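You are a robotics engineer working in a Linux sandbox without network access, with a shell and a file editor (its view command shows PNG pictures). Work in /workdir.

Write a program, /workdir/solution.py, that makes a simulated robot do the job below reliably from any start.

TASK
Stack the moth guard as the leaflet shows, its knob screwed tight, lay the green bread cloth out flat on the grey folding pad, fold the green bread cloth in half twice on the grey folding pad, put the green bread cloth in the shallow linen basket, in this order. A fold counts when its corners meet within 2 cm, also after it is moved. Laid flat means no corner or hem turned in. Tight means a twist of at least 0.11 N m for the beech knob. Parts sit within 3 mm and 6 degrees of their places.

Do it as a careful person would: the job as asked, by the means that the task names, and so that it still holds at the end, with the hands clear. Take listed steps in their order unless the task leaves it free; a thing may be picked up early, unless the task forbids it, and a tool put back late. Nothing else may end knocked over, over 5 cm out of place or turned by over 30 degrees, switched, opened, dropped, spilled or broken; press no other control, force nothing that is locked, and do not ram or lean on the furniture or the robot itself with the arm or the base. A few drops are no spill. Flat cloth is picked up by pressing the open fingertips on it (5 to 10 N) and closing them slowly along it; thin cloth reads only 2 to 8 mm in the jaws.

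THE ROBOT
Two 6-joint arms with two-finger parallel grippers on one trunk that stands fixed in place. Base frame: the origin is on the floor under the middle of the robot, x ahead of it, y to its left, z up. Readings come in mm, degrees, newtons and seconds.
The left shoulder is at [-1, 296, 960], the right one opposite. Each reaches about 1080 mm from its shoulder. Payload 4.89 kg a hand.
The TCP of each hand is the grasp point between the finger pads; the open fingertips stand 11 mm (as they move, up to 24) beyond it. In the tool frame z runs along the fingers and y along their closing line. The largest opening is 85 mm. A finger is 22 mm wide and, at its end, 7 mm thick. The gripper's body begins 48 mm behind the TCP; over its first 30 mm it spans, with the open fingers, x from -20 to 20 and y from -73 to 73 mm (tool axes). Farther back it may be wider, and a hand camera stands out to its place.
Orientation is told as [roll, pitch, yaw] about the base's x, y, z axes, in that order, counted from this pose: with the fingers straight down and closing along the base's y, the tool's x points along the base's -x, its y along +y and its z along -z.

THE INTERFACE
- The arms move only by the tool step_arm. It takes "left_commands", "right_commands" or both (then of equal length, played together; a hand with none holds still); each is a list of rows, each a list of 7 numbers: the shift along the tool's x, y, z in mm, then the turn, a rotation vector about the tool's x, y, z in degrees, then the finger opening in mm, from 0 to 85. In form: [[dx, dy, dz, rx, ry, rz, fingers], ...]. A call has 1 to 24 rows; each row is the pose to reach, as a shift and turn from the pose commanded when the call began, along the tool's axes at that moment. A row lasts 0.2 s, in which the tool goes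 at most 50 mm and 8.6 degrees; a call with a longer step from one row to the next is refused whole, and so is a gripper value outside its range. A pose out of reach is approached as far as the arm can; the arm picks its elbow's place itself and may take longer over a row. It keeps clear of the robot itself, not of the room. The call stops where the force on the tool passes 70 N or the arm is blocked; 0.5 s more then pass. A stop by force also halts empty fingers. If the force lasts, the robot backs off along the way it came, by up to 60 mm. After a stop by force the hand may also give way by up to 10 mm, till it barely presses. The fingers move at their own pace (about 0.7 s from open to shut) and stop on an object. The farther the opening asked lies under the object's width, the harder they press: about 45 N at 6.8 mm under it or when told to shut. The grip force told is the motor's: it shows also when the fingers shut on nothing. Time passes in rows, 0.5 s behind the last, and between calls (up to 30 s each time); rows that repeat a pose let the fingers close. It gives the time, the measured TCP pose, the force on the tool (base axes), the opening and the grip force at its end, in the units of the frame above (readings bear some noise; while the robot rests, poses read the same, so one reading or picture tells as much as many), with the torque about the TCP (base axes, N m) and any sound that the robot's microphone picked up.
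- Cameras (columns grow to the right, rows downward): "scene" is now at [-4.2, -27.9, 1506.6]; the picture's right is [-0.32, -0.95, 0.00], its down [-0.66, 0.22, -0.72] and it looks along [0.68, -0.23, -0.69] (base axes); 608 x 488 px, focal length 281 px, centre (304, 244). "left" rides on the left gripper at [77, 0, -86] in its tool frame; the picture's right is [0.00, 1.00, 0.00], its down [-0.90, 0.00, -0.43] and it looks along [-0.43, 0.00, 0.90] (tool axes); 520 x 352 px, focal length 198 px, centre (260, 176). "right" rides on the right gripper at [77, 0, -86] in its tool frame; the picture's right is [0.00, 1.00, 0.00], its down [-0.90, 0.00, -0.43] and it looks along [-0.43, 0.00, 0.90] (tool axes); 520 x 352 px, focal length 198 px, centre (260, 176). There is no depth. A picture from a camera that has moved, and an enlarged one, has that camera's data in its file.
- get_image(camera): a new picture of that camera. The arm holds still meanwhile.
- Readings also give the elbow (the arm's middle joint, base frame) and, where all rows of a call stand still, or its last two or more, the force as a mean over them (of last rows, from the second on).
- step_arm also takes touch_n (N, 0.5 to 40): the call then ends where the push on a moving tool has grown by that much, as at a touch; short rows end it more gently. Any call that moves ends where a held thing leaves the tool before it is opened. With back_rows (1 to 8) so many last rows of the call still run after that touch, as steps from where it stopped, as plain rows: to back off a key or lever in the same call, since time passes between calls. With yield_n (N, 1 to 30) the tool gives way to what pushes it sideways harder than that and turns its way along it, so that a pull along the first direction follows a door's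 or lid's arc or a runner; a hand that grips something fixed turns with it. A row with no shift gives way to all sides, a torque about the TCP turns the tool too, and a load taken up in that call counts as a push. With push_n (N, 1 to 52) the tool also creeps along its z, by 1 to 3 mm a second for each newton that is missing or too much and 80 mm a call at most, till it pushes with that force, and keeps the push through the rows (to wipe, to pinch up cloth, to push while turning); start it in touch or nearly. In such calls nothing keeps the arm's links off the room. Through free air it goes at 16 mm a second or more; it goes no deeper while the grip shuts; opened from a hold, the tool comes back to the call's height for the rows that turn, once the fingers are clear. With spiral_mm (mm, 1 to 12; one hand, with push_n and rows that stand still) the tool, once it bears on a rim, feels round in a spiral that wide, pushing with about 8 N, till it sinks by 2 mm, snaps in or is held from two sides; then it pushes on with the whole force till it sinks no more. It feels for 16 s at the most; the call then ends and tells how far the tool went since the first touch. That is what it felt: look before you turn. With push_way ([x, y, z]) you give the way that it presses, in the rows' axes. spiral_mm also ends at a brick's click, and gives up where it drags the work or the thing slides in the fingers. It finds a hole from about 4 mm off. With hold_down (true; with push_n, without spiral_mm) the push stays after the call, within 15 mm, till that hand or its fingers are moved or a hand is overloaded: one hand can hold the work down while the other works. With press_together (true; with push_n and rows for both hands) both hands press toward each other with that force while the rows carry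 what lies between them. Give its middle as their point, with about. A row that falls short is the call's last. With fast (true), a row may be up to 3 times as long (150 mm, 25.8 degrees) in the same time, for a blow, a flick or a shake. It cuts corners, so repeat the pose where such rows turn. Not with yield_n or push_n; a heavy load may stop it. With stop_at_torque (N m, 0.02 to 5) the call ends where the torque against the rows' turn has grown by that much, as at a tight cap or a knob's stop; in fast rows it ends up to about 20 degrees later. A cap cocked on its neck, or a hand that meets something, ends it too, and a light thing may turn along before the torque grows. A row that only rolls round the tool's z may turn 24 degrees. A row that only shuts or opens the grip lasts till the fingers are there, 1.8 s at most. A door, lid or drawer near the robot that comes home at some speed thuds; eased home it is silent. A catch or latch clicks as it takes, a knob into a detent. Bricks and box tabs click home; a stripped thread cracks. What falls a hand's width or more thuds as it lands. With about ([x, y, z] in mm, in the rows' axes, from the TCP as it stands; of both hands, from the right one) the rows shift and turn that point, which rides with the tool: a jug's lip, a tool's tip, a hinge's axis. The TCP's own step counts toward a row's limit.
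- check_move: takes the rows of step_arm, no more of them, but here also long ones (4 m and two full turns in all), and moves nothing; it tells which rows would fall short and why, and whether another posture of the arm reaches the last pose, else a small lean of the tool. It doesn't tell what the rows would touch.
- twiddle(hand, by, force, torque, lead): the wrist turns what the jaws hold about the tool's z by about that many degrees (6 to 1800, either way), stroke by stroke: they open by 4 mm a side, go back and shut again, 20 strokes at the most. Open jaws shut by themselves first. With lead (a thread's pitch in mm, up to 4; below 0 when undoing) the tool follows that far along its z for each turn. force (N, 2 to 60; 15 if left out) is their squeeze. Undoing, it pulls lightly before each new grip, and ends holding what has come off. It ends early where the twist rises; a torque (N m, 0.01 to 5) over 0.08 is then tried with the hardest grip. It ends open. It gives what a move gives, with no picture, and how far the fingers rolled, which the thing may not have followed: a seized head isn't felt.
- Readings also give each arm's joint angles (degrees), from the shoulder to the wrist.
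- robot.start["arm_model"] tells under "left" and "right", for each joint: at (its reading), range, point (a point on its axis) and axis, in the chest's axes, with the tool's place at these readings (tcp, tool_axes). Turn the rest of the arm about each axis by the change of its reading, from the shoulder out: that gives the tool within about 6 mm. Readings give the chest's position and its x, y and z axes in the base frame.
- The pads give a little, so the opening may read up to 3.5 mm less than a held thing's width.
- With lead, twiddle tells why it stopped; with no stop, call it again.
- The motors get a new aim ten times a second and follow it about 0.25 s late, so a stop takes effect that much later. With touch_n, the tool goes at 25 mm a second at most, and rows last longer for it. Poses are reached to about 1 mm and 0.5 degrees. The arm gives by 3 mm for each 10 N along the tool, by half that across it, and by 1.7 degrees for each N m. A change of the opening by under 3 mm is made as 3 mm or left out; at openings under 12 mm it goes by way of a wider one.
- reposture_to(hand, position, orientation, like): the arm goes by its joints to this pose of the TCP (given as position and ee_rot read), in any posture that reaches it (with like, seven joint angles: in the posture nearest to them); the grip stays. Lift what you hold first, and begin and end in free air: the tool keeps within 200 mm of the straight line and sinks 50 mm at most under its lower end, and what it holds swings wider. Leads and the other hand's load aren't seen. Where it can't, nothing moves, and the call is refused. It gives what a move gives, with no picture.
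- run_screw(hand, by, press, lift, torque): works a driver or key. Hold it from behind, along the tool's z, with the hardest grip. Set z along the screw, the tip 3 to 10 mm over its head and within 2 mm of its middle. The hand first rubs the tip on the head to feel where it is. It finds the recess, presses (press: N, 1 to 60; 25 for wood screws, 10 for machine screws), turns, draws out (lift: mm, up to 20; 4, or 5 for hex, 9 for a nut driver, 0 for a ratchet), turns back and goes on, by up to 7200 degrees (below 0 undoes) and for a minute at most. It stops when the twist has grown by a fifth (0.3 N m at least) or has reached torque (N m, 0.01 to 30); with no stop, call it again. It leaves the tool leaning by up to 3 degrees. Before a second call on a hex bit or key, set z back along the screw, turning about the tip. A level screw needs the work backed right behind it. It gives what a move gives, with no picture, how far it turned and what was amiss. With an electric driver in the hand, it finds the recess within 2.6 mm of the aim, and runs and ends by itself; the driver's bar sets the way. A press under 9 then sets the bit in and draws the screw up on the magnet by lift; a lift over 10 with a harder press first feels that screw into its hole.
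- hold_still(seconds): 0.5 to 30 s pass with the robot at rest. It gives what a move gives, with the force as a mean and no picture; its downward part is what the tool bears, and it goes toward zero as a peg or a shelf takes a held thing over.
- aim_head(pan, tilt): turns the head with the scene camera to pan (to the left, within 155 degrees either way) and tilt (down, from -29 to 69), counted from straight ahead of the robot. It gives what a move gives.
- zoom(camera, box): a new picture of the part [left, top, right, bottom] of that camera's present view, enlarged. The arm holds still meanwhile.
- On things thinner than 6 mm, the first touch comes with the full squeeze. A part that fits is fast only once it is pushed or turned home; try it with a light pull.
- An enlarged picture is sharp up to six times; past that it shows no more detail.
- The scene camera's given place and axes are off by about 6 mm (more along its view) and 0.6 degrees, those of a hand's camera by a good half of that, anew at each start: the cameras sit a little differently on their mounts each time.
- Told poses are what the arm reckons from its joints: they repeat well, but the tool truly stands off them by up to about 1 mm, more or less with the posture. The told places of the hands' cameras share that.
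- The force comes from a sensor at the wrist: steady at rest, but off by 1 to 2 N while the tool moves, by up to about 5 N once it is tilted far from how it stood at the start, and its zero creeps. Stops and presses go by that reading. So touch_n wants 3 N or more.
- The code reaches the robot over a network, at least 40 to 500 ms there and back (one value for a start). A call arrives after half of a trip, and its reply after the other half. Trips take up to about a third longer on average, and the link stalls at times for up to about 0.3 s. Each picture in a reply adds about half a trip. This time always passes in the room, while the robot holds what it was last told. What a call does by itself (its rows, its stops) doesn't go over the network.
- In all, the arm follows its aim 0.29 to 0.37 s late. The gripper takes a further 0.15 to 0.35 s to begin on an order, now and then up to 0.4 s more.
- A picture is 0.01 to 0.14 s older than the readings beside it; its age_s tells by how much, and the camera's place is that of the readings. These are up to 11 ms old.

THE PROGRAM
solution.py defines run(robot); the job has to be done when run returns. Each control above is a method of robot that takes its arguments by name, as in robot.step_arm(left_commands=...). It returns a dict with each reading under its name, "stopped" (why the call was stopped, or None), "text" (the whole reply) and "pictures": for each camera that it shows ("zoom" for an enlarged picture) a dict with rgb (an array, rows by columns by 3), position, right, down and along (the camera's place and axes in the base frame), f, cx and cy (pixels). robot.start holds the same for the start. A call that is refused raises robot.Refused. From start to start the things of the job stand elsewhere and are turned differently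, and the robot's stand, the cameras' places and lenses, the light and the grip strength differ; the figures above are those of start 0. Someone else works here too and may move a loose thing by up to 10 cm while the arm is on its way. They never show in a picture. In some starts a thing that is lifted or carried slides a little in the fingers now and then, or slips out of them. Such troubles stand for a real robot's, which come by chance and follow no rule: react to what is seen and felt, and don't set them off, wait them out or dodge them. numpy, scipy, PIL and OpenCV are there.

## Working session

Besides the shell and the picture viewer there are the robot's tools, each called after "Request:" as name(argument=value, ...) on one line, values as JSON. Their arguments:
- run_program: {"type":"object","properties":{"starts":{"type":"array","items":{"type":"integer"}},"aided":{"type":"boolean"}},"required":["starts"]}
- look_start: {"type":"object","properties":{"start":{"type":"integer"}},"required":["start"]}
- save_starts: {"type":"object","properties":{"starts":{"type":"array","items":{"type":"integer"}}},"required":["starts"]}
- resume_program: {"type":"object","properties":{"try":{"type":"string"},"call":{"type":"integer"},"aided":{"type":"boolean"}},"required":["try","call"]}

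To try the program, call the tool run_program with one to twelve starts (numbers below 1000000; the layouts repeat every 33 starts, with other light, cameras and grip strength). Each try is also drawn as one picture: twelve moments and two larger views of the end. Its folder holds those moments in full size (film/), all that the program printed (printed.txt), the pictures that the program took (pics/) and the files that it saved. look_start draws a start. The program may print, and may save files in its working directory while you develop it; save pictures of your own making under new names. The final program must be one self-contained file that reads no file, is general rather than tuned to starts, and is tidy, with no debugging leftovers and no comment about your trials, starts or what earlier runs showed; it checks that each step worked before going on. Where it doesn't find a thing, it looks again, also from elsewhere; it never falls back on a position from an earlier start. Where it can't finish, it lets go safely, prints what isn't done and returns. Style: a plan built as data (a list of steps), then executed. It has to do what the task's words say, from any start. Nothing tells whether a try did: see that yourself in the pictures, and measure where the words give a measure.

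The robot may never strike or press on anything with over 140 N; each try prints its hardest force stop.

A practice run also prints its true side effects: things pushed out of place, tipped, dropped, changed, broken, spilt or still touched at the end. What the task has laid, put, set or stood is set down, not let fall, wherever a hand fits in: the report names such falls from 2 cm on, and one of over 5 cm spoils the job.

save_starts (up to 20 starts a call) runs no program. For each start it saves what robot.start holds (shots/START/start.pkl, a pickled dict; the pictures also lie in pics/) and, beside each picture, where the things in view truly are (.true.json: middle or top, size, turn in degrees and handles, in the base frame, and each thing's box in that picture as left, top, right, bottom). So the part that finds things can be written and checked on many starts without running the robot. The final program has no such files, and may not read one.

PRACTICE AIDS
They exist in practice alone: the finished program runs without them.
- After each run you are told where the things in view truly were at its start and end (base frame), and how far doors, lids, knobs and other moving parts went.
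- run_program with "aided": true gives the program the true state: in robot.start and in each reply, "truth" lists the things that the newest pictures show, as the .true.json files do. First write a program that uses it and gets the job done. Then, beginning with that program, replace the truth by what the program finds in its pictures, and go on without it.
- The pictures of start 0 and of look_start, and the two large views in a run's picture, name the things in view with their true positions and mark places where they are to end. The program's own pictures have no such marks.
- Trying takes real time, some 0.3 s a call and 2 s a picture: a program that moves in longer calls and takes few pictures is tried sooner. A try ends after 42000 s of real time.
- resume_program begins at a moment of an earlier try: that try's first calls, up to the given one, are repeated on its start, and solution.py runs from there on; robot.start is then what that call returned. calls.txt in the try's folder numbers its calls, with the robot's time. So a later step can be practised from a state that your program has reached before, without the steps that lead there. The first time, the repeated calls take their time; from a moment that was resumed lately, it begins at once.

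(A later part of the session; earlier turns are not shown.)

```bash
cd /workdir && cat src/a_base.py src/h_plan.py
```

```text
import copy
import math
import random
from collections import namedtuple
from contextlib import suppress
from functools import partial
from itertools import permutations

import cv2
import numpy as np
from scipy import ndimage
from scipy.spatial.transform import Rotation

UP = np.array([0.0, 0.0, 1.0])
FINGERS_DOWN = np.diag([-1.0, 1.0, -1.0])
HANDS = ("left", "right")
SIDES = {"left": 1, "right": -1}
BASKET_HEIGHT = 46.0


class Miss(Exception):
    """An attempt at a step did not work out."""


class Slip(Miss):
    """What was between the fingers has left them."""


class Undone(Miss):
    """The result of the step before no longer holds."""


# ---------------------------------------------------------------- geometry

def unit(v):
    v = np.asarray(v, float)
    return v / max(np.linalg.norm(v), 1e-9)


def norm(v):
    return float(np.linalg.norm(v))


def at_height(p, z):
    return np.array([p[0], p[1], z], float)


def heading(deg):
    return np.array([math.cos(math.radians(deg)), math.sin(math.radians(deg)), 0.0])


def bearing(v):
    return math.degrees(math.atan2(v[1], v[0]))


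def wrap(deg, period=360.0):
    return (deg + period / 2) % period - period / 2


def turn(axis, deg):
    return Rotation.from_rotvec(unit(axis) * deg, degrees=True).as_matrix()


def turn_vector(matrix):
    return Rotation.from_matrix(matrix).as_rotvec(degrees=True)


def tool_axes(yaw, lean=0.0, toward=None):
    """Fingers down and turned by yaw, then leaned so that they point toward a bearing."""
    axes = turn(UP, yaw) @ FINGERS_DOWN
    if lean:
        axes = turn(np.cross(heading(yaw if toward is None else toward), UP), lean) @ axes
    return axes


def finger_length(opening):
    """How far the fingertips stand beyond the TCP."""
    return 24 - 13 * (opening / 85) ** 1.9


class Frame:
    """A level frame, turned by a yaw."""

    def __init__(self, centre, yaw):
        self.centre, self.yaw = centre, yaw
        self.x, self.y = heading(yaw), heading(yaw + 90)

    def at(self, x, y, z=0.0):
        return self.centre + x * self.x + y * self.y + z * UP

    def local(self, points):
        return (np.asarray(points)[..., :2] - self.centre[:2]) @ np.array([self.x[:2], self.y[:2]]).T


class Picture:
    """A camera picture with its pinhole model."""

    def __init__(self, data):
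        self.rgb = np.ascontiguousarray(data["rgb"])
        self.position = np.array(data["position"], float)
        self.axes = np.array([unit(data[k]) for k in ("right", "down", "along")])
        self.f = float(data["f"])
        self.centre = np.array([data["cx"], data["cy"]], float) - 0.5
        self.size = np.array(self.rgb.shape[1::-1])
        self.free = np.ones(self.rgb.shape[:2], bool)

    def pixel(self, points):
        local = (np.asarray(points, float) - self.position) @ self.axes.T
        return self.centre + self.f * local[..., :2] / np.maximum(local[..., 2:], 1e-3)

    def box(self, point, radius):
        """The part of the picture that shows a ball."""
        sight = unit(point - self.position)
        marks = self.pixel([point + s * radius * unit(np.cross(sight, a)) for a in self.axes[:2] for s in (1, -1)])
        size = self.size * np.clip((np.ptp(marks, axis=0) / self.size).max(), 1 / 6, 0.98)
        corner = np.clip((marks.min(0) + marks.max(0) - size) / 2, 0, self.size - size)
        return [round(float(v)) for v in (*corner, *(corner + size))]

    def hide_hand(self, p, axes, opening):
        """Marks the pixels that the camera's own gripper covers."""
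        half, tip = opening / 2, finger_length(opening)
        blocks = [(12, [(half - 1, tip + 1), (half + 8, tip + 1), (half - 1, tip - 40), (half + 9, tip - 40)]),
                  (19, [(half + 2, tip - 24), (half + 16, tip - 24), (half - 6, tip - 44), (8, -56), (73, -56)]),
                  (20, [(0, -46), (40, -46), (0, -70), (73, -70)])]
        covered = np.zeros(self.free.shape, np.uint8)
        for depth, outline in blocks:
            for side in (1, -1):
                corners = np.array([(x, side * y, z) for y, z in outline for x in (depth, -depth)])
                cv2.fillConvexPoly(covered, cv2.convexHull(self.pixel(p + corners @ axes.T).astype(np.int32)), 1)
        self.free = covered == 0


# ---------------------------------------------------------------- the arms

class Reach:
    """Inverse kinematics of one arm in the posture that it starts in."""

    def __init__(self, model, chest):
        point, axis = np.array(model["point"], float), np.array(model["axis"], float)
        self.base = point[0] + chest
        self.range = np.array(model["range"], float)
        across = unit(axis[1])
        flat = lambda v: v - across * (v @ across)
        self.upper, self.fore = norm(flat(point[3] - point[1])), norm(flat(point[4] - point[3]))
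        self.offset = (point[5] - point[0]) @ across
        self.side = np.sign(self.offset)
        tcp, along = np.array(model["tcp"], float), np.array(model["tool_axes"], float)[2]
        self.hand = (tcp - point[5]) @ along
        self.wrist = abs((tcp - point[5]) @ unit(axis[5]))

    def solve(self, p, axes):
        """The spare reach in mm and the joint angles, with the places of the wrist."""
        centre = p - self.hand * axes[:, 2]
        d = centre - self.base
        radius = max(norm(d[:2]), abs(self.offset) + 1)
        azimuth = bearing(d) - math.degrees(math.asin(self.offset / radius))
        out, across = heading(azimuth), heading(azimuth + 90)
        w = unit(np.cross(axes[:, 2], across))
        joint = centre - self.wrist * w
        x, z = (joint - self.base) @ out, joint[2] - self.base[2]
        span = math.hypot(x, z)
        cosine = (span ** 2 - self.upper ** 2 - self.fore ** 2) / (2 * self.upper * self.fore)
        elbow = math.acos(np.clip(cosine, -1, 1))
        inner = math.atan2(self.fore * math.sin(elbow), self.upper + self.fore * math.cos(elbow))
        shoulder = 90 - math.degrees(math.atan2(z, x) + inner)
        pitch = shoulder + math.degrees(elbow) + math.degrees(math.atan2(w[2], w @ out))
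        roll = 90 - self.side * math.degrees(math.asin(np.clip(axes[:, 2] @ across, -1, 1)))
        spin = self.side * math.degrees(math.atan2(w @ axes[:, 1], -w @ axes[:, 0]))
        angles = np.array([self.side * azimuth, shoulder, 0, math.degrees(elbow), pitch, roll, spin])
        return self.upper + self.fore - span, angles, centre, joint - self.offset * across

    def margin(self, p, axes):
        """How comfortably a pose is reached; below zero it is not."""
        spare, angles, _, _ = self.solve(np.asarray(p, float), axes)
        room = np.minimum(angles - self.range[:, 0], self.range[:, 1] - angles)[[0, 1, 4, 5, 6]]
        return min(spare - 6, 3 * (room.min() - 4), 3 * (66 - abs(angles[5] - 90)), 3 * (156 - angles[3]))

    def nearest(self, p, axes, spare=4):
        """The place, drawn toward the shoulder as far as it is out of reach."""
        return p + 1.3 * min(0, self.solve(p, axes)[0] - spare) * unit(at_height(p - self.base, 0))

    def between(self, start, end):
        """Poses on the straight line from one pose to another that turn the wrist within its range."""
        ends = []
        for p, axes in (start, end):
            a = self.solve(p, axes)[1]
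            ends.append(np.radians([self.side * a[0], a[4] - a[1] - a[3], self.side * (90 - a[5]), self.side * a[6]]))
        count = math.ceil(np.abs(ends[1] - ends[0]).max() / math.radians(35))
        poses = []
        for t in np.arange(1, count) / max(count, 1):
            azimuth, pitch, roll, spin = ends[0] + t * (ends[1] - ends[0])
            out = heading(math.degrees(azimuth))
            across = np.cross(UP, out)
            w = math.cos(pitch) * out + math.sin(pitch) * UP
            z = math.sin(roll) * across + math.cos(roll) * np.cross(across, w)
            x = -math.cos(spin) * w - math.sin(spin) * np.cross(z, w)
            p, axes = start[0] + t * (end[0] - start[0]), np.column_stack([x, np.cross(z, x), z])
            poses.append((self.nearest(p, axes, 20), axes))
        return poses + [end]

    def balls(self, p, axes, opening):
        """Balls (centre and radius) that cover the hand, its camera and the wrist."""
        tip, half = finger_length(opening), opening / 2
        hand = [(0, 0, -72, 30), (0, 0, -108, 40), (0, 0, -150, 41), (0, 0, -195, 43), (0, 0, -250, 52),
                (50, 0, -100, 13), (82, 0, -97, 22)]
        for s in (1, -1):
            hand += [(6, s * (half + 3), tip - 6, 6), (-6, s * (half + 3), tip - 6, 6), (0, s * half, tip - 20, 11),
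                     (0, s * (half + 8), tip - 40, 14), (0, s * (0.7 * half + 22), -42, 20),
                     (0, s * (0.4 * half + 36), -62, 21)]
        hand = np.array(hand, float)
        _, angles, centre, joint = self.solve(p, axes)
        across = self.offset * heading(self.side * angles[0] + 90)
        wrist = [(*(joint + t * across), 52) for t in (0, 0.5, 1)] + [(*(joint + across + centre) / 2, 44)]
        return np.vstack([np.column_stack([p + hand[:, :3] @ axes.T, hand[:, 3]]), wrist])


class Body:
    """The robot's controls in terms of poses in the base frame."""

    def __init__(self, robot):
        self.robot = robot
        self.state = dict(robot.start)
        chest = np.array(self.state["chest position"], float)
        self.reach = {h: Reach(self.state["arm_model"][h], chest) for h in HANDS}
        self.aim = {h: self.pose(h) for h in HANDS}
        self.opening = {h: min(85.0, self.width(h)) for h in HANDS}
        self.first = {h: (Picture(robot.start["pictures"][h]), self.pose(h), self.width(h)) for h in HANDS}
        self.camera_offset = {h: np.zeros(3) for h in HANDS}
        self.scene = Picture(robot.start["pictures"]["scene"])

    def pose(self, hand):
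        angles = self.state[hand + "_ee_rot"]
        axes = Rotation.from_euler("xyz", angles, degrees=True).as_matrix() @ FINGERS_DOWN
        return np.array(self.state[hand + "_position"], float), axes

    def width(self, hand):
        return float(self.state[hand + "_grip_width"])

    def force(self, hand):
        return np.array(self.state[hand + "_wrist_force"], float)

    def call(self, name, **arguments):
        try:
            reply = getattr(self.robot, name)(**{key: value for key, value in arguments.items() if value is not None})
        except self.robot.Refused as refusal:
            raise Miss(f"{name} was refused: {refusal}") from None
        self.state.update(reply)
        return reply

    def commands(self, poses):
        """Rows for the robot; poses maps a hand to its rows (position, axes, opening)."""
        commands = {}
        for hand, rows in poses.items():
            p0, axes0 = self.aim[hand]
            commands[hand + "_commands"] = [
                [round(float(v), 3) for v in (*(axes0.T @ (p - p0)), *turn_vector(axes0.T @ axes), opening)]
                for p, axes, opening in rows]
        return commands

    def reaches(self, hand, way):
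        """Whether the robot reckons that a hand gets through some waypoints."""
        return f"{hand} hand would fall short" not in self.call("check_move", **self.commands({hand: way}))

    def play(self, poses, **options):
        """Moves through rows in one call."""
        reply = self.call("step_arm", **self.commands(poses), **options)
        bent = reply["stopped"] or any(k in options for k in ("push_n", "yield_n"))
        for hand, rows in poses.items():
            p, axes, self.opening[hand] = rows[-1]
            here, facing = self.pose(hand)
            astray = norm(here - p) > 3 or norm(turn_vector(facing.T @ axes)) > 2
            self.aim[hand] = (here, facing) if bent or astray else (np.array(p, float), axes)
        if reply["stopped"] and "asked" not in reply["stopped"]:
            raise (Slip if "left the tool" in reply["stopped"] else Miss)(reply["stopped"])
        return reply

    def travel(self, ways, pace=42.0, **options):
        """Moves hands together through waypoints (position, axes, opening); None keeps a value."""
        last = {h: (*self.aim[h], self.opening[h]) for h in ways}
        rows = {h: [] for h in ways}
        for leg in range(max(map(len, ways.values()))):
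            goal = {h: tuple(old if new is None else new for old, new in zip(last[h], way[min(leg, len(way) - 1)]))
                    for h, way in ways.items()}
            swing = {h: turn_vector(last[h][1].T @ goal[h][1]) for h in ways}
            count = 1
            for h in ways:
                shift = norm(goal[h][0] - last[h][0])
                spin = 22 if shift < 1e-3 and norm(swing[h][:2]) < 1e-3 else 8
                count = max(count, math.ceil(max(shift / pace, norm(swing[h]) / spin) - 1e-6))
            for h in ways:
                for t in np.arange(1, count + 1) / count:
                    rows[h].append((last[h][0] + t * (goal[h][0] - last[h][0]),
                                    last[h][1] @ Rotation.from_rotvec(t * swing[h], degrees=True).as_matrix(),
                                    goal[h][2]))
            last = goal
        total = len(next(iter(rows.values())))
        chunk = math.ceil(total / math.ceil(total / 24))
        for first in range(0, total, chunk):
            reply = self.play({h: r[first:first + chunk] for h, r in rows.items()}, **options)
            if reply["stopped"]:
                break
            if any(norm(self.pose(h)[0] - r[first:first + chunk][-1][0]) > 20 for h, r in rows.items()):
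                raise Miss("a hand did not reach its place")
        return reply

    def route(self, hand, stops):
        """Waypoints through the stops (position, axes, opening) that keep the wrist within its range."""
        way, last = [], self.aim[hand]
        for p, axes, opening in stops:
            goal = (last[0] if p is None else p, last[1] if axes is None else axes)
            way += [(*pose, opening) for pose in self.reach[hand].between(last, goal)]
            last = goal
        return way

    def go(self, hand, p=None, axes=None, opening=None, **options):
        return self.travel({hand: self.route(hand, [(p, axes, opening)])}, **options)

    def camera(self, hand, pose):
        """Where a hand's camera is, and its axes, with the tool at a pose."""
        picture, (p, axes), _ = self.first[hand]
        change = pose[1] @ axes.T
        return pose[0] + change @ (picture.position - p) + pose[1] @ self.camera_offset[hand], picture.axes @ change.T

    def look(self, camera, point=None, radius=None):
        """A new picture, enlarged round a point if one is given."""
        whole = self.scene
        if camera in HANDS:
            p, axes = self.pose(camera)
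            whole = copy.copy(self.first[camera][0])
            whole.position, whole.axes = self.camera(camera, (p, axes))
        if point is None:
            picture = Picture(self.call("get_image", camera=camera)["pictures"][camera])
        else:
            picture = Picture(self.call("zoom", camera=camera, box=whole.box(point, radius))["pictures"]["zoom"])
        if camera in HANDS:
            picture.position += axes @ self.camera_offset[camera]
            picture.hide_hand(p, axes, self.width(camera))
        return picture


# ---------------------------------------------------------------- the plan

LEAFLET = [RING, CAPSULE, RING, CAPSULE, RING, CAPSULE, RING]
Step = namedtuple("Step", "goal action let_go tries")


def make_plan(room):
    guard, cloth = Guard(room, LEAFLET), Folder(room)
    rest = partial(room.park, *HANDS)
    stacking = [Step(f"stack part {number}, a {kind.name}", partial(guard.stack, kind), guard.let_go, 6)
                for number, kind in enumerate(LEAFLET, 1)]
    return [
        Step("measure the hand cameras", room.calibrate, rest, 2),
        Step("find the pad and the basket", room.survey, rest, 3),
        *stacking[:2],
        Step("stand the knob clear of the growing stack", guard.stand_knob, guard.let_go, 6),
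        *stacking[2:],
        Step("screw the knob tight", guard.screw_knob, guard.let_go, 6),
        Step("find the table's edge", cloth.feel_edge, cloth.let_go, 3),
        Step("lay the cloth out flat", cloth.flatten, cloth.let_go, 20),
        Step("fold the cloth in half", cloth.fold_once, cloth.let_go, 10),
        Step("fold the cloth in half again", cloth.fold_again, cloth.let_go, 7),
        Step("put the cloth in the basket", cloth.stow, cloth.let_go, 5),
    ]


def execute(plan):
    """Does the steps in order, going back when an earlier result is lost; gives the steps that are not done."""
    misses, index = [0] * len(plan), 0
    while index < len(plan):
        step = plan[index]
        try:
            step.action()
            index += 1
        except Miss as miss:
            print(f"Could not {step.goal}: {miss}.")
            for _ in range(3):
                with suppress(Miss):
                    step.let_go()
                    break
            misses[index] += 1
            spent = misses[index] >= step.tries
            index -= isinstance(miss, Undone)
            if spent:
                break
    return plan[index:]


def run(robot):
    left = execute(make_plan(Room(Body(robot))))
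    print("Not done: " + "; ".join(step.goal for step in left) if left else "The job is done.")
```

```bash
cd /workdir && cat src/e_guard.py
```

```text
# ---------------------------------------------------------------- the moth guard

Kind = namedtuple("Kind", "name colour radius height")
FOOT = Kind("foot", "grey", 32.4, 14.7)
RING = Kind("cedar ring", "red", 24.1, 13.1)
CAPSULE = Kind("lavender capsule", "purple", 20.1, 21.0)
KNOB = Kind("beech knob", None, 14.2, 23.5)
KNOB_PROFILE = np.array([(-11.75, 10.3), (-6.5, 10.3), (-3.5, 14.2), (9.0, 13.4), (11.75, 11.5)])
KNOB_TIPPED = 72
Part = namedtuple("Part", "kind centre score")


class Guard:
    """Builds the moth guard with the left hand. The kinds give proportions; the scale is measured."""

    LEANING = [(yaw, -50, 0) for yaw in range(50, 250, 5)]
    BOARD = 9.0
    PITCH = 1.0
    TWIST = 0.18

    def __init__(self, room, order):
        self.room, self.body = room, room.body
        self.length = FOOT.height + sum(kind.height for kind in order) + 0.4 * KNOB.height
        self.scale = None
        self.rod = self.base = self.top = None
        self.stacked, self.loose, self.parked, self.spots, self.tried = [], [], [], [], []
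        self.grip = None
        self.capped = False

    @property
    def tip(self):
        return self.base + self.scale * self.length

    def circles(self, picture, kind, near, within, cell, slack=0.08):
        scales = (0.88, 1.24) if self.scale is None else (self.scale * (1 - slack), self.scale * (1 + slack))
        return round_things(picture, near, within, cell, [kind.radius * s for s in scales], kind.colour)

    def scan(self, shift=(0, 0)):
        """Looks over the table beside the pad for the rod and the loose parts; gives the picture."""
        room = self.room
        middle = room.pad.at(shift[0] - 40, room.pad.half + 125 + shift[1], self.BOARD + 11)
        picture = room.view("left", middle, 420, 235)
        if self.scale is None:
            sizes = [radius / kind.radius for kind in (RING, CAPSULE)
                     for score, _, radius in self.circles(picture, kind, middle, 240, 1.0) if score > 0.55]
            if not sizes:
                raise Miss("the parts of the moth guard are not in sight")
            self.scale = float(np.median(sizes))
            self.base = room.z + self.BOARD
            self.top = self.base + self.scale * FOOT.height
        if shift == (0, 0) or self.rod is None:
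            self.find_stack(picture, middle)
        self.loose = []
        for kind in (RING, CAPSULE, KNOB):
            for score, centre, _ in self.circles(picture, kind, middle, 290, 1.4):
                taken = any(norm(centre - other.centre) < self.scale * other.kind.radius + 12 for other in self.loose)
                behind = room.pad.local(centre)[0] > room.pad.half - 40 and room.pad.local(centre)[1] < 330
                if score > (0.36 if kind is KNOB else 0.45) and not (taken or behind or self.on_stack(picture, centre)):
                    self.loose.append(Part(kind, centre, score))
        self.list_posts()
        return picture

    def find_stack(self, picture, middle):
        """The rod stands where the foot and the topmost part are seen one above the other."""
        feet = tops = self.circles(picture, FOOT, at_height(middle, self.base + 11), 250, 1.4)
        if self.stacked:
            tops = self.circles(picture, self.stacked[-1], at_height(middle, self.top - 3), 250, 1.4, 0.04)
            tops.append((0.2 + sum(score for score, centre, _ in tops if norm((centre - self.rod)[:2]) < 9), self.rod, 0))
        totals = [score + sum(foot[0] for foot in feet if norm((foot[1] - centre)[:2]) < 20) for score, centre, _ in tops]
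        if max(totals, default=0) < 0.6:
            raise Miss("the foot of the moth guard is not in sight")
        self.rod = at_height(tops[np.argmax(totals)][1], 0)

    def on_stack(self, picture, centre):
        sight = (centre - picture.position) / (centre - picture.position)[2]
        return any(norm((centre + (z - centre[2]) * sight - self.rod)[:2]) < 31 * self.scale
                   for z in np.linspace(self.base, self.top, 12))

    def list_posts(self, without=None):
        self.room.posts["guard"] = [(*self.rod[:2], self.base + FOOT.height * self.scale, FOOT.radius * self.scale),
                                    (*self.rod[:2], self.top, RING.radius * self.scale), (*self.rod[:2], self.tip, 5)]
        self.room.posts["parts"] = [
            (*part.centre[:2], self.room.z + self.BOARD + part.kind.height * self.scale, part.kind.radius * self.scale)
            for part in self.loose + self.parked
            if part.score > 0.45 and (without is None or norm((part.centre - without)[:2]) > 20)]

    def search(self, kind):
        """Yields places where a loose part of a kind seems to lie, looking farther round as needed."""
        for shift in ((0, 0), (-40, -300), (60, 40), (-60, 200), (-40, -480)):
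            self.scan(shift)
            found = [part for part in self.loose if part.kind is kind]
            if kind is not KNOB:
                middle = np.mean([part.centre for part in self.loose if part.score > 0.45] + [self.rod], 0)
                found.sort(key=lambda part: norm((part.centre - middle)[:2]) if not self.stacked else part.centre[0])
                found.sort(key=lambda part: (part.score < 0.58) + sum(norm(part.centre - p) < 20 for p in self.tried))
            for part in found[:3]:
                self.tried.append(part.centre)
                self.list_posts(without=part.centre)
                yield at_height(part.centre, self.room.z + self.BOARD)
        raise Miss(f"no loose {kind.name} is in sight")

    def grip_pose(self, kind, bottom, yaw, lean, rise):
        """The pose at which the lowest corners of the pads are beside a part's axis, so far above its bottom."""
        axes = tool_axes(yaw, lean)
        corner = np.array([11 * np.sign(lean), 0, finger_length(2 * kind.radius * self.scale)])
        inset = 11 * np.clip(1 - abs(lean) / 45, 0, 1) * np.sign(lean) * heading(yaw)
        return bottom + rise * UP - axes @ corner - inset, axes

    def easiest(self, kind, bottom, options, ignore=()):
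        """Of some (yaw, lean, drawback), the yaw and lean that come down to a part best, and how easy that is."""
        room, rated = self.room, []
        for yaw, lean, drawback in options:
            poses = [self.grip_pose(kind, bottom, yaw, lean, rise) for rise in np.linspace(2, room.z + 205 - bottom[2], 5)]
            ease = room.ease("left", poses, 2 * kind.radius * self.scale + 14, ignore)
            merit = min(ease, 7) - drawback - room.twist("left", poses[0]) / 120 - abs(lean) / 40 + random.random()
            rated.append((merit, yaw, lean, ease))
        return max(rated)[1:]

    def look_at(self, kind, bottom, yaw, lean):
        """A picture of a part from as near as the open hand may come."""
        poses = [self.grip_pose(kind, bottom, yaw, lean, rise) for rise in range(60, 230, 40)]
        poses = [(self.body.reach["left"].nearest(p, axes, 8), axes) for p, axes in poses]
        self.room.hop("left", *max(poses, key=lambda pose: min(6, self.room.clearance("left", *pose, 85))), 85)
        return self.body.look("left", bottom + 12 * UP, kind.radius * self.scale + 26)

    def close_look(self, kind, bottom, yaw, lean):
        """The middle of a part's underside, and the way uphill if it lies across the board's edge."""
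        picture, radius = self.look_at(kind, bottom, yaw, lean), kind.radius * self.scale
        found = self.circles(picture, kind, bottom + (kind.height * self.scale - 2) * UP, 20, 0.5, 0.11)
        if not found or found[0][0] < 0.45:
            raise Miss(f"the {kind.name} is not where it was")
        plan = Plan(picture, at_height(found[0][1], self.room.z + self.BOARD), radius + 20)
        offsets = plan.xy - found[0][1][:2]
        apart = np.linalg.norm(offsets, axis=-1)
        band = plan.seen & (apart > radius + 8) & (apart < radius + 20)
        for other in self.room.posts["parts"] + self.room.posts["guard"][:1]:
            band &= np.linalg.norm(plan.xy - other[:2], axis=-1) > other[3] + 12
        yellow = blurred(tint(plan.rgb, "yellow"), 1.5)
        pale, deep = np.percentile(yellow[band], (15, 90))
        board = band & (yellow > (pale + deep) / 2)
        tilted = deep - pale > 0.13 and board.sum() < 0.58 * band.sum()
        return at_height(found[0][1], plan.z), bearing(offsets[board].mean(0)) if tilted else None

    def grasp(self, kind, bottom, yaw, lean, rise, feel=True):
        """Lowers the open fingers round a part, feeling for what it lies on, and shuts them; gives that height."""
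        body, width = self.body, 2 * kind.radius * self.scale
        p, axes = self.grip_pose(kind, bottom, yaw, lean, 0)
        above = p + (kind.height * self.scale + 12) * UP
        body.travel({"left": [(at_height(p, body.aim["left"][0][2]), axes, None), (None, None, width + 14), (above, None, None)]})
        if feel:
            body.travel({"left": [(p + 5 * UP, None, None)] + [(p - z * UP, None, None) for z in range(-3, 18, 2)]},
                        touch_n=3)
            spread = (finger_length(width) - finger_length(width + 14)) * math.cos(math.radians(lean))
            felt = body.pose("left")[0][2] - p[2] + spread
            if felt > 4.5:
                raise Miss(f"a finger came down on something beside the {kind.name}")
            p, bottom = p + felt * UP, bottom + felt * UP
        if body.go("left", p + rise * UP, axes, touch_n=None if feel else 4)["stopped"]:
            raise Miss(f"a finger came down on the {kind.name}")
        body.go("left", opening=0)
        if not 0.72 * width < body.width("left") < width + 5:
            raise Miss(f"the {kind.name} is not in the jaws")
        self.grip = kind, lean, rise
        self.parked = [part for part in self.parked if norm(part.centre - bottom) > 25]
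        return bottom

    @property
    def knob_yaw(self):
        return bearing(self.rod - self.body.reach["left"].base) + 75

    def from_above(self, bottom, ignore=()):
        """How easily a place is reached with the fingers straight down, also once the stack has its full height."""
        room = copy.copy(self.room)
        room.posts = {**room.posts, "stack": [(*self.rod[:2], self.tip, RING.radius * self.scale)]}
        return room.ease("left", [(bottom + z * UP, tool_axes(self.knob_yaw + turned))
                                  for turned in (0, 45, 90) for z in (24, 225)], 50, ignore)

    def set_down(self, turns=range(0, 360, 30)):
        """Puts the held part on a level, free spot that the hand reaches with its fingers straight down, too.
        The hand's yaw is one of some turns from the way to that spot."""
        room, body, (kind, lean, rise), rated = self.room, self.body, self.grip, []
        for spot in self.spots + [room.pad.at(x, y) for x in (-175, -120, -60, 0) for y in (175, 120, 60, 0)]:
            free = min(self.from_above(spot), room.clearance("left", spot + 24 * UP, FINGERS_DOWN, 0) - 22)
            for yaw in bearing(spot - body.reach["left"].base) + np.array(turns):
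                poses = [self.grip_pose(kind, spot, yaw, lean, z) for z in (rise, 100, 200)]
                merit = min(25, free) + 3 * min(6, room.ease("left", poses, 70)) - room.twist("left", poses[0]) / 120
                rated.append((merit - norm(spot - body.aim["left"][0]) / 100, spot, poses[0]))
        _, spot, (p, axes) = max(rated, key=lambda option: option[0])
        room.hop("left", p + 22 * UP, axes)
        body.go("left", p - 8 * UP, touch_n=3, pace=2)
        body.go("left", opening=min(85, body.width("left") + 16))
        self.grip = None
        self.parked.append(Part(kind, spot, 1))
        return spot

    def shift(self, kind, bottom, along=None, tipped=0):
        """Moves a part to a free spot, gripping it across a bearing if there is room. A knob that lies tipped
        toward that bearing is set upright on the way, or else laid so that it can be."""
        def righted(yaw, lean):
            return lean + tipped * math.cos(math.radians(yaw - (along or 0)))
        options = [(yaw, lean, (0 if along is None else abs(wrap(yaw - along, 180)) / 10) + 9 * (abs(righted(yaw, lean)) > 49))
                   for yaw in (along or 0) + np.arange(0, 360, 180 if tipped else 15) for lean in range(-45, 46, 15)]
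        yaw, lean, _ = self.easiest(kind, bottom, options)
        rise = 2 if tipped else 0.3 * kind.height * self.scale - 2
        self.room.hop("left", *self.grip_pose(kind, bottom, yaw, lean, 52), 2 * kind.radius * self.scale + 14)
        self.grasp(kind, bottom, yaw, lean, rise, feel=kind is KNOB)
        if abs(righted(yaw, lean)) > 49:
            return self.set_down((-90, 90))
        self.grip = kind, righted(yaw, lean), rise
        return self.set_down()

    def take(self, kind):
        """Grips a loose ring or capsule, once it lies level and free."""
        bottom = next(self.search(kind))
        for moved in (False, True):
            yaw, lean, ease = self.easiest(kind, bottom, self.LEANING)
            bottom, uphill = self.close_look(kind, bottom, yaw, lean)
            if moved or uphill is None and ease > -3:
                break
            bottom = self.shift(kind, bottom, uphill)
        self.spots.append(self.grasp(kind, bottom, yaw, lean, 0.5 * kind.height * self.scale - 5))
        if not self.stacked:
            self.scale = (self.body.width("left") + 1.6) / (2 * kind.radius)

    def stand_knob(self):
        """The place of the knob, once it stands upright where the hand can take it from above."""
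        for bottom in self.search(KNOB):
            for leeway in (8, 0, 0, 0, 0):
                picture = self.look_at(KNOB, bottom, *self.easiest(KNOB, bottom, self.LEANING)[:2])
                score, middle, axis = turned_thing(picture, bottom + 11 * UP, KNOB_PROFILE * self.scale, KNOB_TIPPED)
                light = sample(log_colours(picture.rgb, 3)[0], picture.pixel(middle + [(0, 0, 12), (0, 8, 12)]))
                bottom = at_height(middle, bottom[2])
                if score < 0.51:
                    break
                if axis[2] < 0.9:
                    bottom = self.shift(KNOB, bottom + 4 * heading(bearing(axis)), bearing(axis), KNOB_TIPPED)
                elif light[0] < light[1] - 0.4:
                    bottom = self.shift(KNOB, bottom, self.knob_yaw, 90)
                elif self.from_above(bottom, ["parts"]) < leeway:
                    bottom = self.shift(KNOB, bottom)
                else:
                    return bottom

    def sight_rod(self, poses):
        """Measures the rod's place from some poses of the hand."""
        pictures = []
        for p, axes in poses:
            self.room.hop("left", self.body.reach["left"].nearest(p, axes), axes, height=0 if pictures else 225)
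            pictures.append(self.body.look("left", at_height(self.rod, self.tip - 10), 32))
        if self.capped:
            face = at_height(self.rod, self.top + 0.8 * KNOB.height * self.scale)
            seen = [circle[1] for picture in pictures for circle in self.circles(picture, KNOB, face, 14, 0.4)[:1]]
            if len(seen) < 2:
                raise Miss("the knob is not where it was")
            self.rod = at_height(np.mean(seen, 0), 0)
            return
        if self.tip - self.top < 17:
            rod, plainness = rod_stub(pictures, at_height(self.rod, self.top + 6))
        else:
            rod, plainness = upright_rod(pictures, self.rod, (max(self.top + 2, self.tip - 45), self.tip - 5), 3 * self.scale)
        if plainness < 0.12:
            raise Miss("the rod is not where it was")
        self.rod = at_height(rod, 0)

    def ring_on_top(self):
        picture = self.scan()
        pixels = picture.pixel([at_height(self.rod, self.top + 10) + 12 * heading(way) for way in range(0, 360, 20)])
        return np.median(sample(tint(picture.rgb, "red") - tint(picture.rgb, "purple"), pixels)) > 0.23

    def stack(self, kind):
        """Gets a ring or capsule onto the stack. One that has slipped from the jaws may be there already."""
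        if not self.grip or self.ring_on_top() != (kind is RING):
            self.grip = None
            self.take(kind)
            self.top = self.thread()
        self.grip = None
        self.stacked.append(kind)
        self.top += kind.height * self.scale
        self.list_posts()

    def thread(self):
        """Carries the held part down the rod; gives the height of its seat."""
        body, (kind, lean, rise) = self.body, self.grip
        height = kind.height * self.scale
        yaw = self.easiest(kind, at_height(self.rod, self.top), self.LEANING, ["guard"])[0]
        p, axes = self.grip_pose(kind, at_height(self.rod, self.tip + 14), yaw, lean, rise)
        self.sight_rod([(p + 50 * heading(yaw) + side * heading(yaw + 90), axes) for side in (38, -38)])
        for _ in range(3):
            p = self.grip_pose(kind, at_height(self.rod, self.tip), yaw, lean, rise)[0]
            face = at_height(self.rod, self.tip + height - 1.5) + body.pose("left")[0] - p
            found = self.circles(body.look("left", face, 36), kind, face, 14, 0.4)
            if not found or found[0][0] < 0.3:
                raise Miss(f"the {kind.name} has turned in the jaws")
            p = p + face - found[0][1]
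            body.travel({"left": [(p + 14 * UP, axes, None), (p + 7 * UP, None, None)]})
            depth = self.tip - self.top
            downs = [*np.arange(-5, 8, 2.0), *np.linspace(9, depth - 6, 5), *np.arange(depth - 4, depth + 13, 2.0)]
            body.travel({"left": [(p - down * UP, None, None) for down in downs]}, touch_n=4)
            if p[2] - body.pose("left")[0][2] > 10:
                break
            body.go("left", p + 14 * UP)
            self.sight_rod([(p + 14 * UP + 50 * heading(yaw) + side * heading(yaw + 90), axes) for side in (30, -45)])
        else:
            raise Miss(f"the {kind.name} does not go onto the rod")
        if p[2] - body.pose("left")[0][2] < depth - 5:
            body.go("left", p - (depth + 10) * UP, touch_n=12, yield_n=2, pace=6)
        seat = self.tip - p[2] + body.pose("left")[0][2]
        if not -6 < seat - self.top < 8:
            raise Miss(f"the {kind.name} has not come to rest on the stack")
        body.go("left", opening=2 * RING.radius * self.scale + 16)
        body.go("left", body.aim["left"][0] + 22 * UP + 25 * heading(yaw))
        return np.clip(seat, self.top - 3, self.top + 3)

    def make_room(self):
        """Takes the left hand out of the right arm's way, with what it holds."""
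        self.room.hop("left", self.room.berth("left"), tool_axes(self.knob_yaw))

    def hold_foot(self):
        """The right hand takes hold of the foot, so that it does not turn along with the knob."""
        room, body = self.room, self.body

        def pose(yaw, back=0):
            p, axes = self.grip_pose(FOOT, at_height(self.rod, self.base) - 6 * heading(yaw), yaw, 49, 2.5)
            return p + back * (UP - heading(yaw)), axes
        yaw = max(range(-30, 91, 5), key=lambda y: min(
            15, room.ease("right", [pose(y), pose(y, 50)], 85, ["guard"])) - abs(y - 45) / 20)
        self.make_room()
        room.hop("right", *pose(yaw, 55), 85)
        if body.go("right", pose(yaw)[0], touch_n=4, pace=10)["stopped"]:
            if norm(body.pose("right")[0] - pose(yaw)[0]) > 6:
                raise Miss("the right hand met something on its way to the foot")
            body.go("right", pose(yaw)[0] + 3 * UP)
        body.go("right", opening=0)
        if abs(body.width("right") - 2 * FOOT.radius * self.scale) > 9:
            raise Miss("the foot is not in the right hand's jaws")

    def roll(self, degrees, pitch=0.0, opening=None, **options):
        """Turns the left hand about its upright axis; with an opening, it lets go for the turn and shuts after it."""
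        p, axes = self.body.aim["left"]
        angles = np.linspace(0, degrees, math.ceil(abs(degrees) / 23) + 1)
        rows = [(p + angle / 360 * pitch * UP, turn(UP, angle) @ axes, opening or 0) for angle in angles]
        return self.body.play({"left": rows + [(*rows[-1][:2], 0)] if opening else rows[1:]}, **options)

    def set_knob(self):
        """Centres the knob in the jaws by two grips across each other and sets it on the rod."""
        room, body = self.room, self.body
        rise, width = 0.25 * KNOB.height * self.scale, 2 * KNOB.radius * self.scale
        bottom, yaw = self.stand_knob(), self.knob_yaw
        room.hop("left", *self.grip_pose(KNOB, bottom, yaw + 90, 0, 50), width + 14)
        self.grasp(KNOB, bottom, yaw + 90, 0, rise)
        self.roll(-90, opening=width + 18)
        if abs(body.width("left") - width) > 3:
            raise Miss("the knob is not upright in the jaws")
        p = self.over_rod()
        body.go("left", p - 24 * UP)
        if not body.go("left", p - 42 * UP, touch_n=4, pace=1)["stopped"]:
            raise Miss("the knob has missed the rod")

    def over_rod(self):
        """With the foot held by the right hand, gives the left hand's place for a knob 40 mm above its seat."""
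        yaw = self.knob_yaw
        p = self.grip_pose(KNOB, at_height(self.rod, self.top + 40), yaw, 0, 0.25 * KNOB.height * self.scale)[0]
        self.sight_rod([(p, tool_axes(yaw + turned)) for turned in (80, 0)])
        self.hold_foot()
        self.sight_rod([(p, tool_axes(yaw + turned)) for turned in (0, 80)])
        return at_height(self.rod, p[2])

    def screw_knob(self):
        """Runs the knob down the thread, tightens it and feels that it sits on the stack."""
        body, width = self.body, 2 * KNOB.radius * self.scale
        if self.capped:
            self.scan()
            body.go("left", self.over_rod() - 36 * UP)
            body.go("left", opening=0)
        else:
            self.set_knob()
        lowest = self.grip_pose(KNOB, at_height(self.rod, self.top), 0, 0, 3.5)[0][2]
        for _ in range(18):
            p = body.aim["left"][0]
            stroke = max(10, 165 + body.state["left_joint angles"][6])
            if self.roll(-stroke, self.PITCH * (p[2] > lowest), stop_at_torque=0.07)["stopped"]:
                reply = body.call("twiddle", hand="left", by=240, torque=self.TWIST, lead=self.PITCH)
                body.aim["left"], body.opening["left"] = body.pose("left"), body.width("left")
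                if "torque asked" in (reply["stopped"] or ""):
                    break
                body.go("left", p, tool_axes(body.state["left_ee_rot"][2]))
            self.roll(165 - body.state["left_joint angles"][6], opening=width + 9)
            self.capped = abs(body.width("left") - width) < 3
            if not self.capped:
                raise Miss("the knob has come off the rod")
        else:
            raise Miss("the knob does not get tight")
        self.capped = True
        crown = at_height(self.rod, self.top + KNOB.height * self.scale + finger_length(0))
        body.travel({"left": [(crown + 12 * UP, None, None), (None, None, 0)]})
        body.go("left", crown - 6 * UP, touch_n=3, pace=1.5)
        if abs(body.pose("left")[0][2] - crown[2]) > 4.5:
            raise Miss("the knob does not sit on the stack")
        self.top = self.tip + 0.6 * KNOB.height * self.scale
        self.loose = self.parked = []
        self.list_posts()
        self.let_go()

    def let_go(self):
        """Sets down what the left hand holds, frees the foot and takes both hands away."""
        room, body = self.room, self.body
        if body.opening["left"] == 0 and (self.capped or not self.grip or body.width("left") < 8):
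            body.go("left", opening=min(85, body.width("left") + 16))
        p, axes = body.aim["right"]
        if p[2] < room.z + 300:
            self.make_room()
            body.travel({"right": [(None, None, 85), (p + 12 * UP - 70 * axes[:, 2], None, None)]}, pace=14)
        room.park("right")
        if body.opening["left"] == 0:
            self.set_down()
        room.park("left")
```

```bash
cd /workdir && cat src/b_room.py; cat tools/gtr.py | head -40
```

```text
# ---------------------------------------------------------------- the table and what stands on it

class Room:
    """The table, pad and basket; what a hand must keep clear of is listed as upright posts (x, y, top, radius)."""

    def __init__(self, body):
        self.body = body
        self.z = np.mean([body.pose(h)[0][2] for h in HANDS]) - 320
        self.pad = self.basket = None
        self.posts = {}

    def clearance(self, hand, p, axes, opening, ignore=()):
        """The gap in mm between a hand at a pose and the nearest thing."""
        balls = self.body.reach[hand].balls(np.asarray(p, float), axes, opening)
        gap = (balls[:, 2] - balls[:, 3])[balls[:, 3] > 15].min() - self.z
        posts = [post for name, group in self.posts.items() if name not in ignore for post in group]
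        if posts:
            posts = np.array(posts, float)
            beside = np.linalg.norm(balls[:, None, :2] - posts[:, :2], axis=-1) - posts[:, 3]
            above = balls[:, 2:3] - posts[:, 2]
            apart = np.where((beside > 0) & (above > 0), np.hypot(beside, above), np.maximum(beside, above))
            gap = min(gap, (apart - balls[:, 3:]).min())
        return float(gap)

    def ease(self, hand, poses, opening, ignore=()):
        """The least of spare reach and clearance over some poses; below zero they will not do."""
        return min(min(self.body.reach[hand].margin(p, axes), self.clearance(hand, p, axes, opening, ignore))
                   for p, axes in poses)

    def twist(self, hand, pose):
        """How far the wrist has to roll to get to a pose."""
        solve = self.body.reach[hand].solve
        return abs(solve(*pose)[1][6] - solve(*self.body.aim[hand])[1][6])

    def over(self, hand, p, axes, opening=None, height=225):
        """Waypoints up to a height above the table, across and down to a pose."""
        here, facing = self.body.aim[hand]
        stops = []
        for place, turned, wide in ((here, facing, None), (p, axes, opening)):
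            if place[2] < self.z + height - 10:
                stops.append((self.body.reach[hand].nearest(at_height(place, self.z + height), turned), turned, wide))
        return self.body.route(hand, stops + [(p, axes, opening)])

    def hop(self, hand, p, axes, opening=None, height=225, **options):
        return self.body.travel({hand: self.over(hand, p, axes, opening, height)}, **options)

    def berth(self, hand):
        """A place out of the way, in front of the hand's own shoulder."""
        reach = self.body.reach[hand]
        return at_height(reach.base + [380, -60 * reach.side, 0], self.z + 330)

    def park(self, *hands):
        ways = {hand: self.over(hand, self.berth(hand), tool_axes(0), 85) for hand in hands
                if norm(self.body.aim[hand][0] - self.berth(hand)) > 40}
        if ways:
            self.body.travel(ways)

    def view(self, hand, point, distance, radius=None, leans=(-6, 4, -16, 14, -26, 24, -38, 36), yaws=range(-180, 180, 30)):
        """A picture of a point from as nearly above as the hand gets."""
        poses = []
        for lean in leans:
            for yaw in yaws:
                axes = tool_axes(yaw, lean)
                camera = self.body.camera(hand, (np.zeros(3), axes))[0]
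                pose = point - distance * (axes @ unit([-0.115, 0, 1])) - camera, axes
                cost = abs(lean + 6) + 0.08 * self.twist(hand, pose) - 10 * min(0, self.ease(hand, [pose], 85) - 8)
                poses.append((cost, pose))
        self.hop(hand, *min(poses, key=lambda option: option[0])[1], 85)
        return self.body.look(hand, point, radius) if radius else self.body.look(hand)

    def sweep(self, point, height=450):
        """Two enlarged pictures from one place of the right hand's camera that together show the whole pad."""
        body, pictures = self.body, []
        stances = [tool_axes(self.pad.yaw, lean) for lean in (-8, 12)]
        stances = [(body.camera("right", (np.zeros(3), axes))[0], axes) for axes in stances]
        eye = point - 95 * self.pad.x + height * UP
        for camera, axes in 2 * stances:
            eye = body.reach["right"].nearest(eye - camera, axes, 8) + camera
        for (camera, axes), ahead in zip(stances, (-135, 100)):
            self.hop("right", eye - camera, axes, 85)
            pictures.append(body.look("right", point + ahead * self.pad.x, 195))
        return pictures

    def green_heaps(self, picture, near, half):
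        """The middles of green patches on the table, the largest first."""
        plan = Plan(picture, at_height(near, self.z + 30), half, 4.0)
        green = tint(plan.rgb, "green")
        mask = plan.seen & (green - ndimage.median_filter(green[::8, ::8], 15).repeat(8, 0).repeat(8, 1)
                            [:len(green), :len(green)] > 0.14)
        labels, count = ndimage.label(opened(closed(mask, 3), 4))
        patches = sorted((plan.xy[labels == k + 1] for k in range(count)), key=len, reverse=True)
        return [patch for patch in patches if len(patch) > 250]

    def calibrate(self):
        """Finds where the hand cameras sit, from their own fingers seen against several backgrounds."""
        body = self.body
        self.park(*HANDS)
        views = {h: [body.first[h]] for h in HANDS}
        body.camera_offset = {h: np.zeros(3) for h in HANDS}
        for yaw in (110, 55, -50, 0):
            body.travel({h: [(None, tool_axes(yaw * body.reach[h].side), 85)] for h in HANDS})
            for hand in HANDS:
                views[hand].append((body.look(hand), body.pose(hand), body.width(hand)))
        body.camera_offset = {h: camera_offset(views[h]) for h in HANDS}

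    def survey(self):
        """Finds the table's height, the pad under the cloth and the basket."""
        self.park(*HANDS)
        heaps = self.green_heaps(self.body.look("scene"), np.array([520.0, 0, 0]), 680)
        ahead = [np.array([760.0, y, self.z]) for y in (-300, -80, -520)]
        for near in [at_height(heap.mean(0), self.z) for heap in heaps[:2]] + ahead:
            pictures = [self.view("right", near + [-70, y, 0], 500, leans=(0, 10, 20, 30), yaws=(0,)) for y in (0, -240)]
            z = table_height(pictures, near, self.z + np.arange(-130, 130, 4.0))
            pad = Square(pictures[0], at_height(near, z), 190, (390, 490), "slate")
            heaps = self.green_heaps(pictures[0], pad.centre, 300)
            if pad.score > 0.2 and heaps:
                break
        else:
            raise Miss("the pad with the cloth is not in sight")
        self.posts["cloth"] = [(*xy, z + 85, 16) for xy in heaps[0][::24]]
        self.z = z
        self.z = self.touch(pad)
        pad = self.pad = Square(pictures[0], at_height(pad.centre, self.z), 40, (390, 490), "slate")
        self.posts["leaflet"] = [(*pad.at(pad.half + back, y)[:2], self.z + top, 30) for y in range(-304, 305, 38)
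                                 for back, top in ((-50, 60), (-25, 130), (0, 200), (30, 280))]
        self.basket = Frame(pad.at(0, -pad.half - 160, BASKET_HEIGHT), pad.yaw)
        if not self.see_basket(pictures[1]):
            self.find_basket()
        self.park("right")

    def see_basket(self, picture):
        """Notes where the basket is, if a picture shows it."""
        basket = Square(picture, self.basket.centre, 190, (220, 315), "brown")
        if basket.score < 0.38:
            return False
        self.basket = basket
        edge = np.linspace(-1, 1, 17) * basket.half
        self.posts["basket"] = [(*basket.at(*xy)[:2], self.z + BASKET_HEIGHT + 5, 9) for along in edge
                                for side in edge[[0, -1]] for xy in ((along, side), (side, along))]
        return True

    def find_basket(self):
        for shift in ((0, 0), (-80, 60), (80, -60), (-60, -120)):
            if self.see_basket(self.view("right", self.basket.at(*shift), 400)):
                return
        raise Miss("the basket is not in sight")

    def touch(self, pad):
        """The pad's height, felt on a bare spot."""
        axes = tool_axes(0)
        spots = [pad.at(x, y, finger_length(0)) for x in (-180, -120, -50) for y in range(-120, 121, 40)]
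        spot = max(spots, key=lambda p: self.ease("right", [(p, axes)], 0))
        self.hop("right", spot + 24 * UP, axes, 0)
        if not self.body.go("right", spot - 48 * UP, touch_n=3, pace=2)["stopped"]:
            raise Miss("the pad is not where it was seen")
        return self.body.pose("right")[0][2] - finger_length(0)
import sys,json,numpy as np
# gtr.py run lo hi name : print calls where the nearest thing of that name to the left hand changes
d='runs/'+sys.argv[1].replace('_','_start'); lo,hi=int(sys.argv[2]),int(sys.argv[3]); last=None
f=lambda v:','.join(f'{x:.0f}' for x in np.atleast_1d(v))
for l in open(d+'/calls.jsonl'):
    r=json.loads(l)
    if lo<=r['n']<=hi and 'left_position' in r:
        T=[t for t in r.get('truth') or [] if sys.argv[4] in t['name']]
        if T:
            t=min(T,key=lambda t:np.linalg.norm(np.subtract(t['centre'],r['left_position']))); s=np.r_[t['centre'],t['tilt']]
            if last is None or np.abs(s-last).max()>2 or len(sys.argv)>5: print(r['n'],'L',f(r['left_position']),f(r['left_ee_rot']),'w%.1f'%r['left_grip_width'],'F',f(r['left_wrist_force']),'|',f(s[:3]),'t%.0f'%s[3])
            last=s
```

```bash
cd /workdir && python3 tools/gtr.py 042_741 54 72 knob all | cut -c1-230; python3 tools/gtr.py 042_736 205 258 knob all | cut -c1-230
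```

```text
54 L 745,-12,814 0,50,-145 w40.0 F 0,-1,0 | 915,-26,767 t0
55 L 745,-12,814 0,50,-145 w66.1 F 1,-1,-1 | 915,-26,767 t0
56 L 725,-26,835 0,50,-145 w66.1 F 0,0,-2 | 915,-26,767 t0
57 L 759,9,1091 0,6,-150 w84.8 F -0,-1,-1 | 915,-26,767 t0
59 L 876,-207,979 3,47,156 w84.8 F 0,-2,-2 | 915,-26,767 t0
60 L 643,160,1030 22,4,-95 w84.8 F 0,-0,-2 | 915,-26,767 t0
61 L 439,481,1073 -0,-0,0 w84.8 F -1,-1,-1 | 915,-26,767 t0
62 L 759,9,1089 -0,6,-150 w84.8 F 0,-1,-1 | 915,-26,767 t0
64 L 876,-208,976 3,47,156 w84.8 F 1,-1,-2 | 915,-26,767 t0
65 L 643,160,1030 22,4,-95 w84.8 F 0,-0,-2 | 915,-26,767 t0
66 L 439,480,1076 -0,0,0 w84.8 F 0,-2,-1 | 915,-26,767 t0
67 L 758,9,1091 -0,6,-150 w84.8 F -0,0,-2 | 915,-26,767 t0
69 L 876,-206,980 3,47,156 w84.8 F 1,-1,-3 | 915,-26,767 t0
70 L 645,161,1031 22,4,-95 w84.8 F 0,-0,-2 | 915,-26,767 t0
71 L 442,481,1076 -0,0,-0 w84.8 F 0,-0,-1 | 915,-26,767 t0
72 L 613,-168,792 42,-0,-88 w59.9 F 1,-2,-2 | 915,-26,767 t0
205 L 440,479,1066 0,0,45 w31.6 F 0,0,-1 | 440,479,1049 t0
206 L 440,479,1066 0,0,45 w31.6 F 0,0,-1 | 440,479,1049 t0
207 L 440,479,1066 0,0,45 w31.6 F -0,0,-1 | 440,479,1049 t0
208 L 822,-27,959 0,0,45 w31.6 F 0,1,-2 | 822,-27,943 t0
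210 L 822,-28,960 0,-0,125 w31.6 F -0,1,-2 | 822,-28,944 t0
212 L 834,-34,935 0,-0,125 w31.6 F 0,1,-1 | 834,-34,919 t0
213 L 835,-34,929 0,-0,125 w31.6 F -0,-0,-0 | 835,-34,912 t0
214 L 835,-34,928 0,-0,173 w31.6 F -1,-0,-1 | 835,-34,912 t0
215 L 835,-34,928 0,0,144 w32.0 F -0,0,-2 | 835,-34,912 t0
216 L 835,-35,927 0,-0,173 w32.0 F -1,1,-1 | 835,-34,911 t0
217 L 835,-35,927 0,-0,143 w31.6 F -2,0,-0 | 835,-34,911 t0
218 L 835,-35,926 0,-0,173 w31.6 F -1,1,-1 | 835,-34,910 t0
219 L 835,-34,926 0,0,143 w31.6 F -1,-1,-1 | 835,-34,910 t0
220 L 835,-35,926 0,-0,173 w31.6 F -1,1,-1 | 835,-34,909 t0
221 L 836,-35,926 0,-0,144 w32.0 F -0,0,1 | 835,-34,909 t0
222 L 836,-34,925 0,-0,173 w32.0 F 0,-1,2 | 835,-34,908 t0
223 L 836,-35,925 0,-0,143 w32.0 F -1,-1,1 | 835,-34,908 t0
224 L 836,-34,924 0,-0,173 w32.0 F 0,-2,2 | 835,-34,907 t0
225 L 836,-35,924 0,-0,143 w31.2 F -0,-0,-1 | 835,-34,907 t0
226 L 836,-34,923 0,-0,173 w31.2 F 0,0,-0 | 835,-34,906 t0
227 L 836,-34,923 0,0,144 w32.0 F -0,-1,0 | 835,-34,906 t0
228 L 835,-34,922 0,-0,173 w32.0 F -2,-0,-0 | 835,-34,905 t0
229 L 835,-34,922 0,-0,143 w32.0 F -1,1,-1 | 835,-34,905 t0
230 L 835,-35,922 0,-0,122 w32.0 F -1,0,-2 | 835,-34,905 t0
231 L 836,-34,922 1,0,98 w47.2 F 1,0,-1 | 835,-34,905 t0
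232 L 834,-34,932 1,0,98 w47.2 F -0,0,-1 | 835,-34,905 t0
233 L 834,-34,932 1,0,98 w63.2 F -0,0,-1 | 835,-34,905 t0
234 L 438,479,1065 -0,-0,45 w63.2 F -0,-0,-1 | 835,-34,905 t0
235 L 439,479,1064 0,-0,45 w63.2 F 0,1,-1 | 835,-34,905 t0
236 L 439,479,1064 0,-0,45 w63.2 F -0,1,-1 | 835,-34,905 t0
237 L 788,95,1079 0,6,90 w85.2 F -0,1,-1 | 835,-34,905 t0
239 L 822,-26,961 0,0,125 w85.2 F 1,1,-2 | 835,-34,905 t0
241 L 822,-26,960 0,-0,45 w85.2 F 1,1,-1 | 835,-34,905 t0
243 L 438,479,1064 -0,-0,45 w85.2 F -0,-0,-1 | 835,-34,905 t0
244 L 439,479,1065 -0,-0,45 w85.2 F -1,1,-1 | 835,-34,905 t0
245 L 439,479,1065 0,-0,45 w85.2 F -0,0,-1 | 835,-34,905 t0
246 L 439,479,1065 0,-0,45 w85.2 F -0,0,-2 | 835,-36,904 t0
247 L 822,-27,961 0,-0,45 w85.2 F -0,1,-1 | 835,-37,904 t0
249 L 822,-26,961 0,-0,125 w85.2 F -0,1,-2 | 835,-37,904 t0
251 L 836,-37,925 0,0,125 w85.2 F 0,1,-1 | 835,-37,904 t0
252 L 835,-37,925 0,0,125 w32.0 F -0,1,-1 | 835,-37,904 t0
253 L 835,-37,925 0,0,124 w32.0 F 0,1,-0 | 835,-37,904 t0
254 L 835,-37,925 0,0,122 w47.2 F 1,1,-1 | 835,-37,904 t0
255 L 834,-37,934 -0,0,122 w47.2 F 0,2,-1 | 835,-37,904 t0
256 L 834,-37,934 -0,0,122 w63.2 F 0,1,-1 | 835,-37,904 t0
257 L 438,479,1063 -0,0,44 w63.2 F 0,0,-1 | 835,-37,904 t0
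258 L 439,479,1063 0,0,45 w63.2 F -0,1,-2 | 835,-37,905 t0
```

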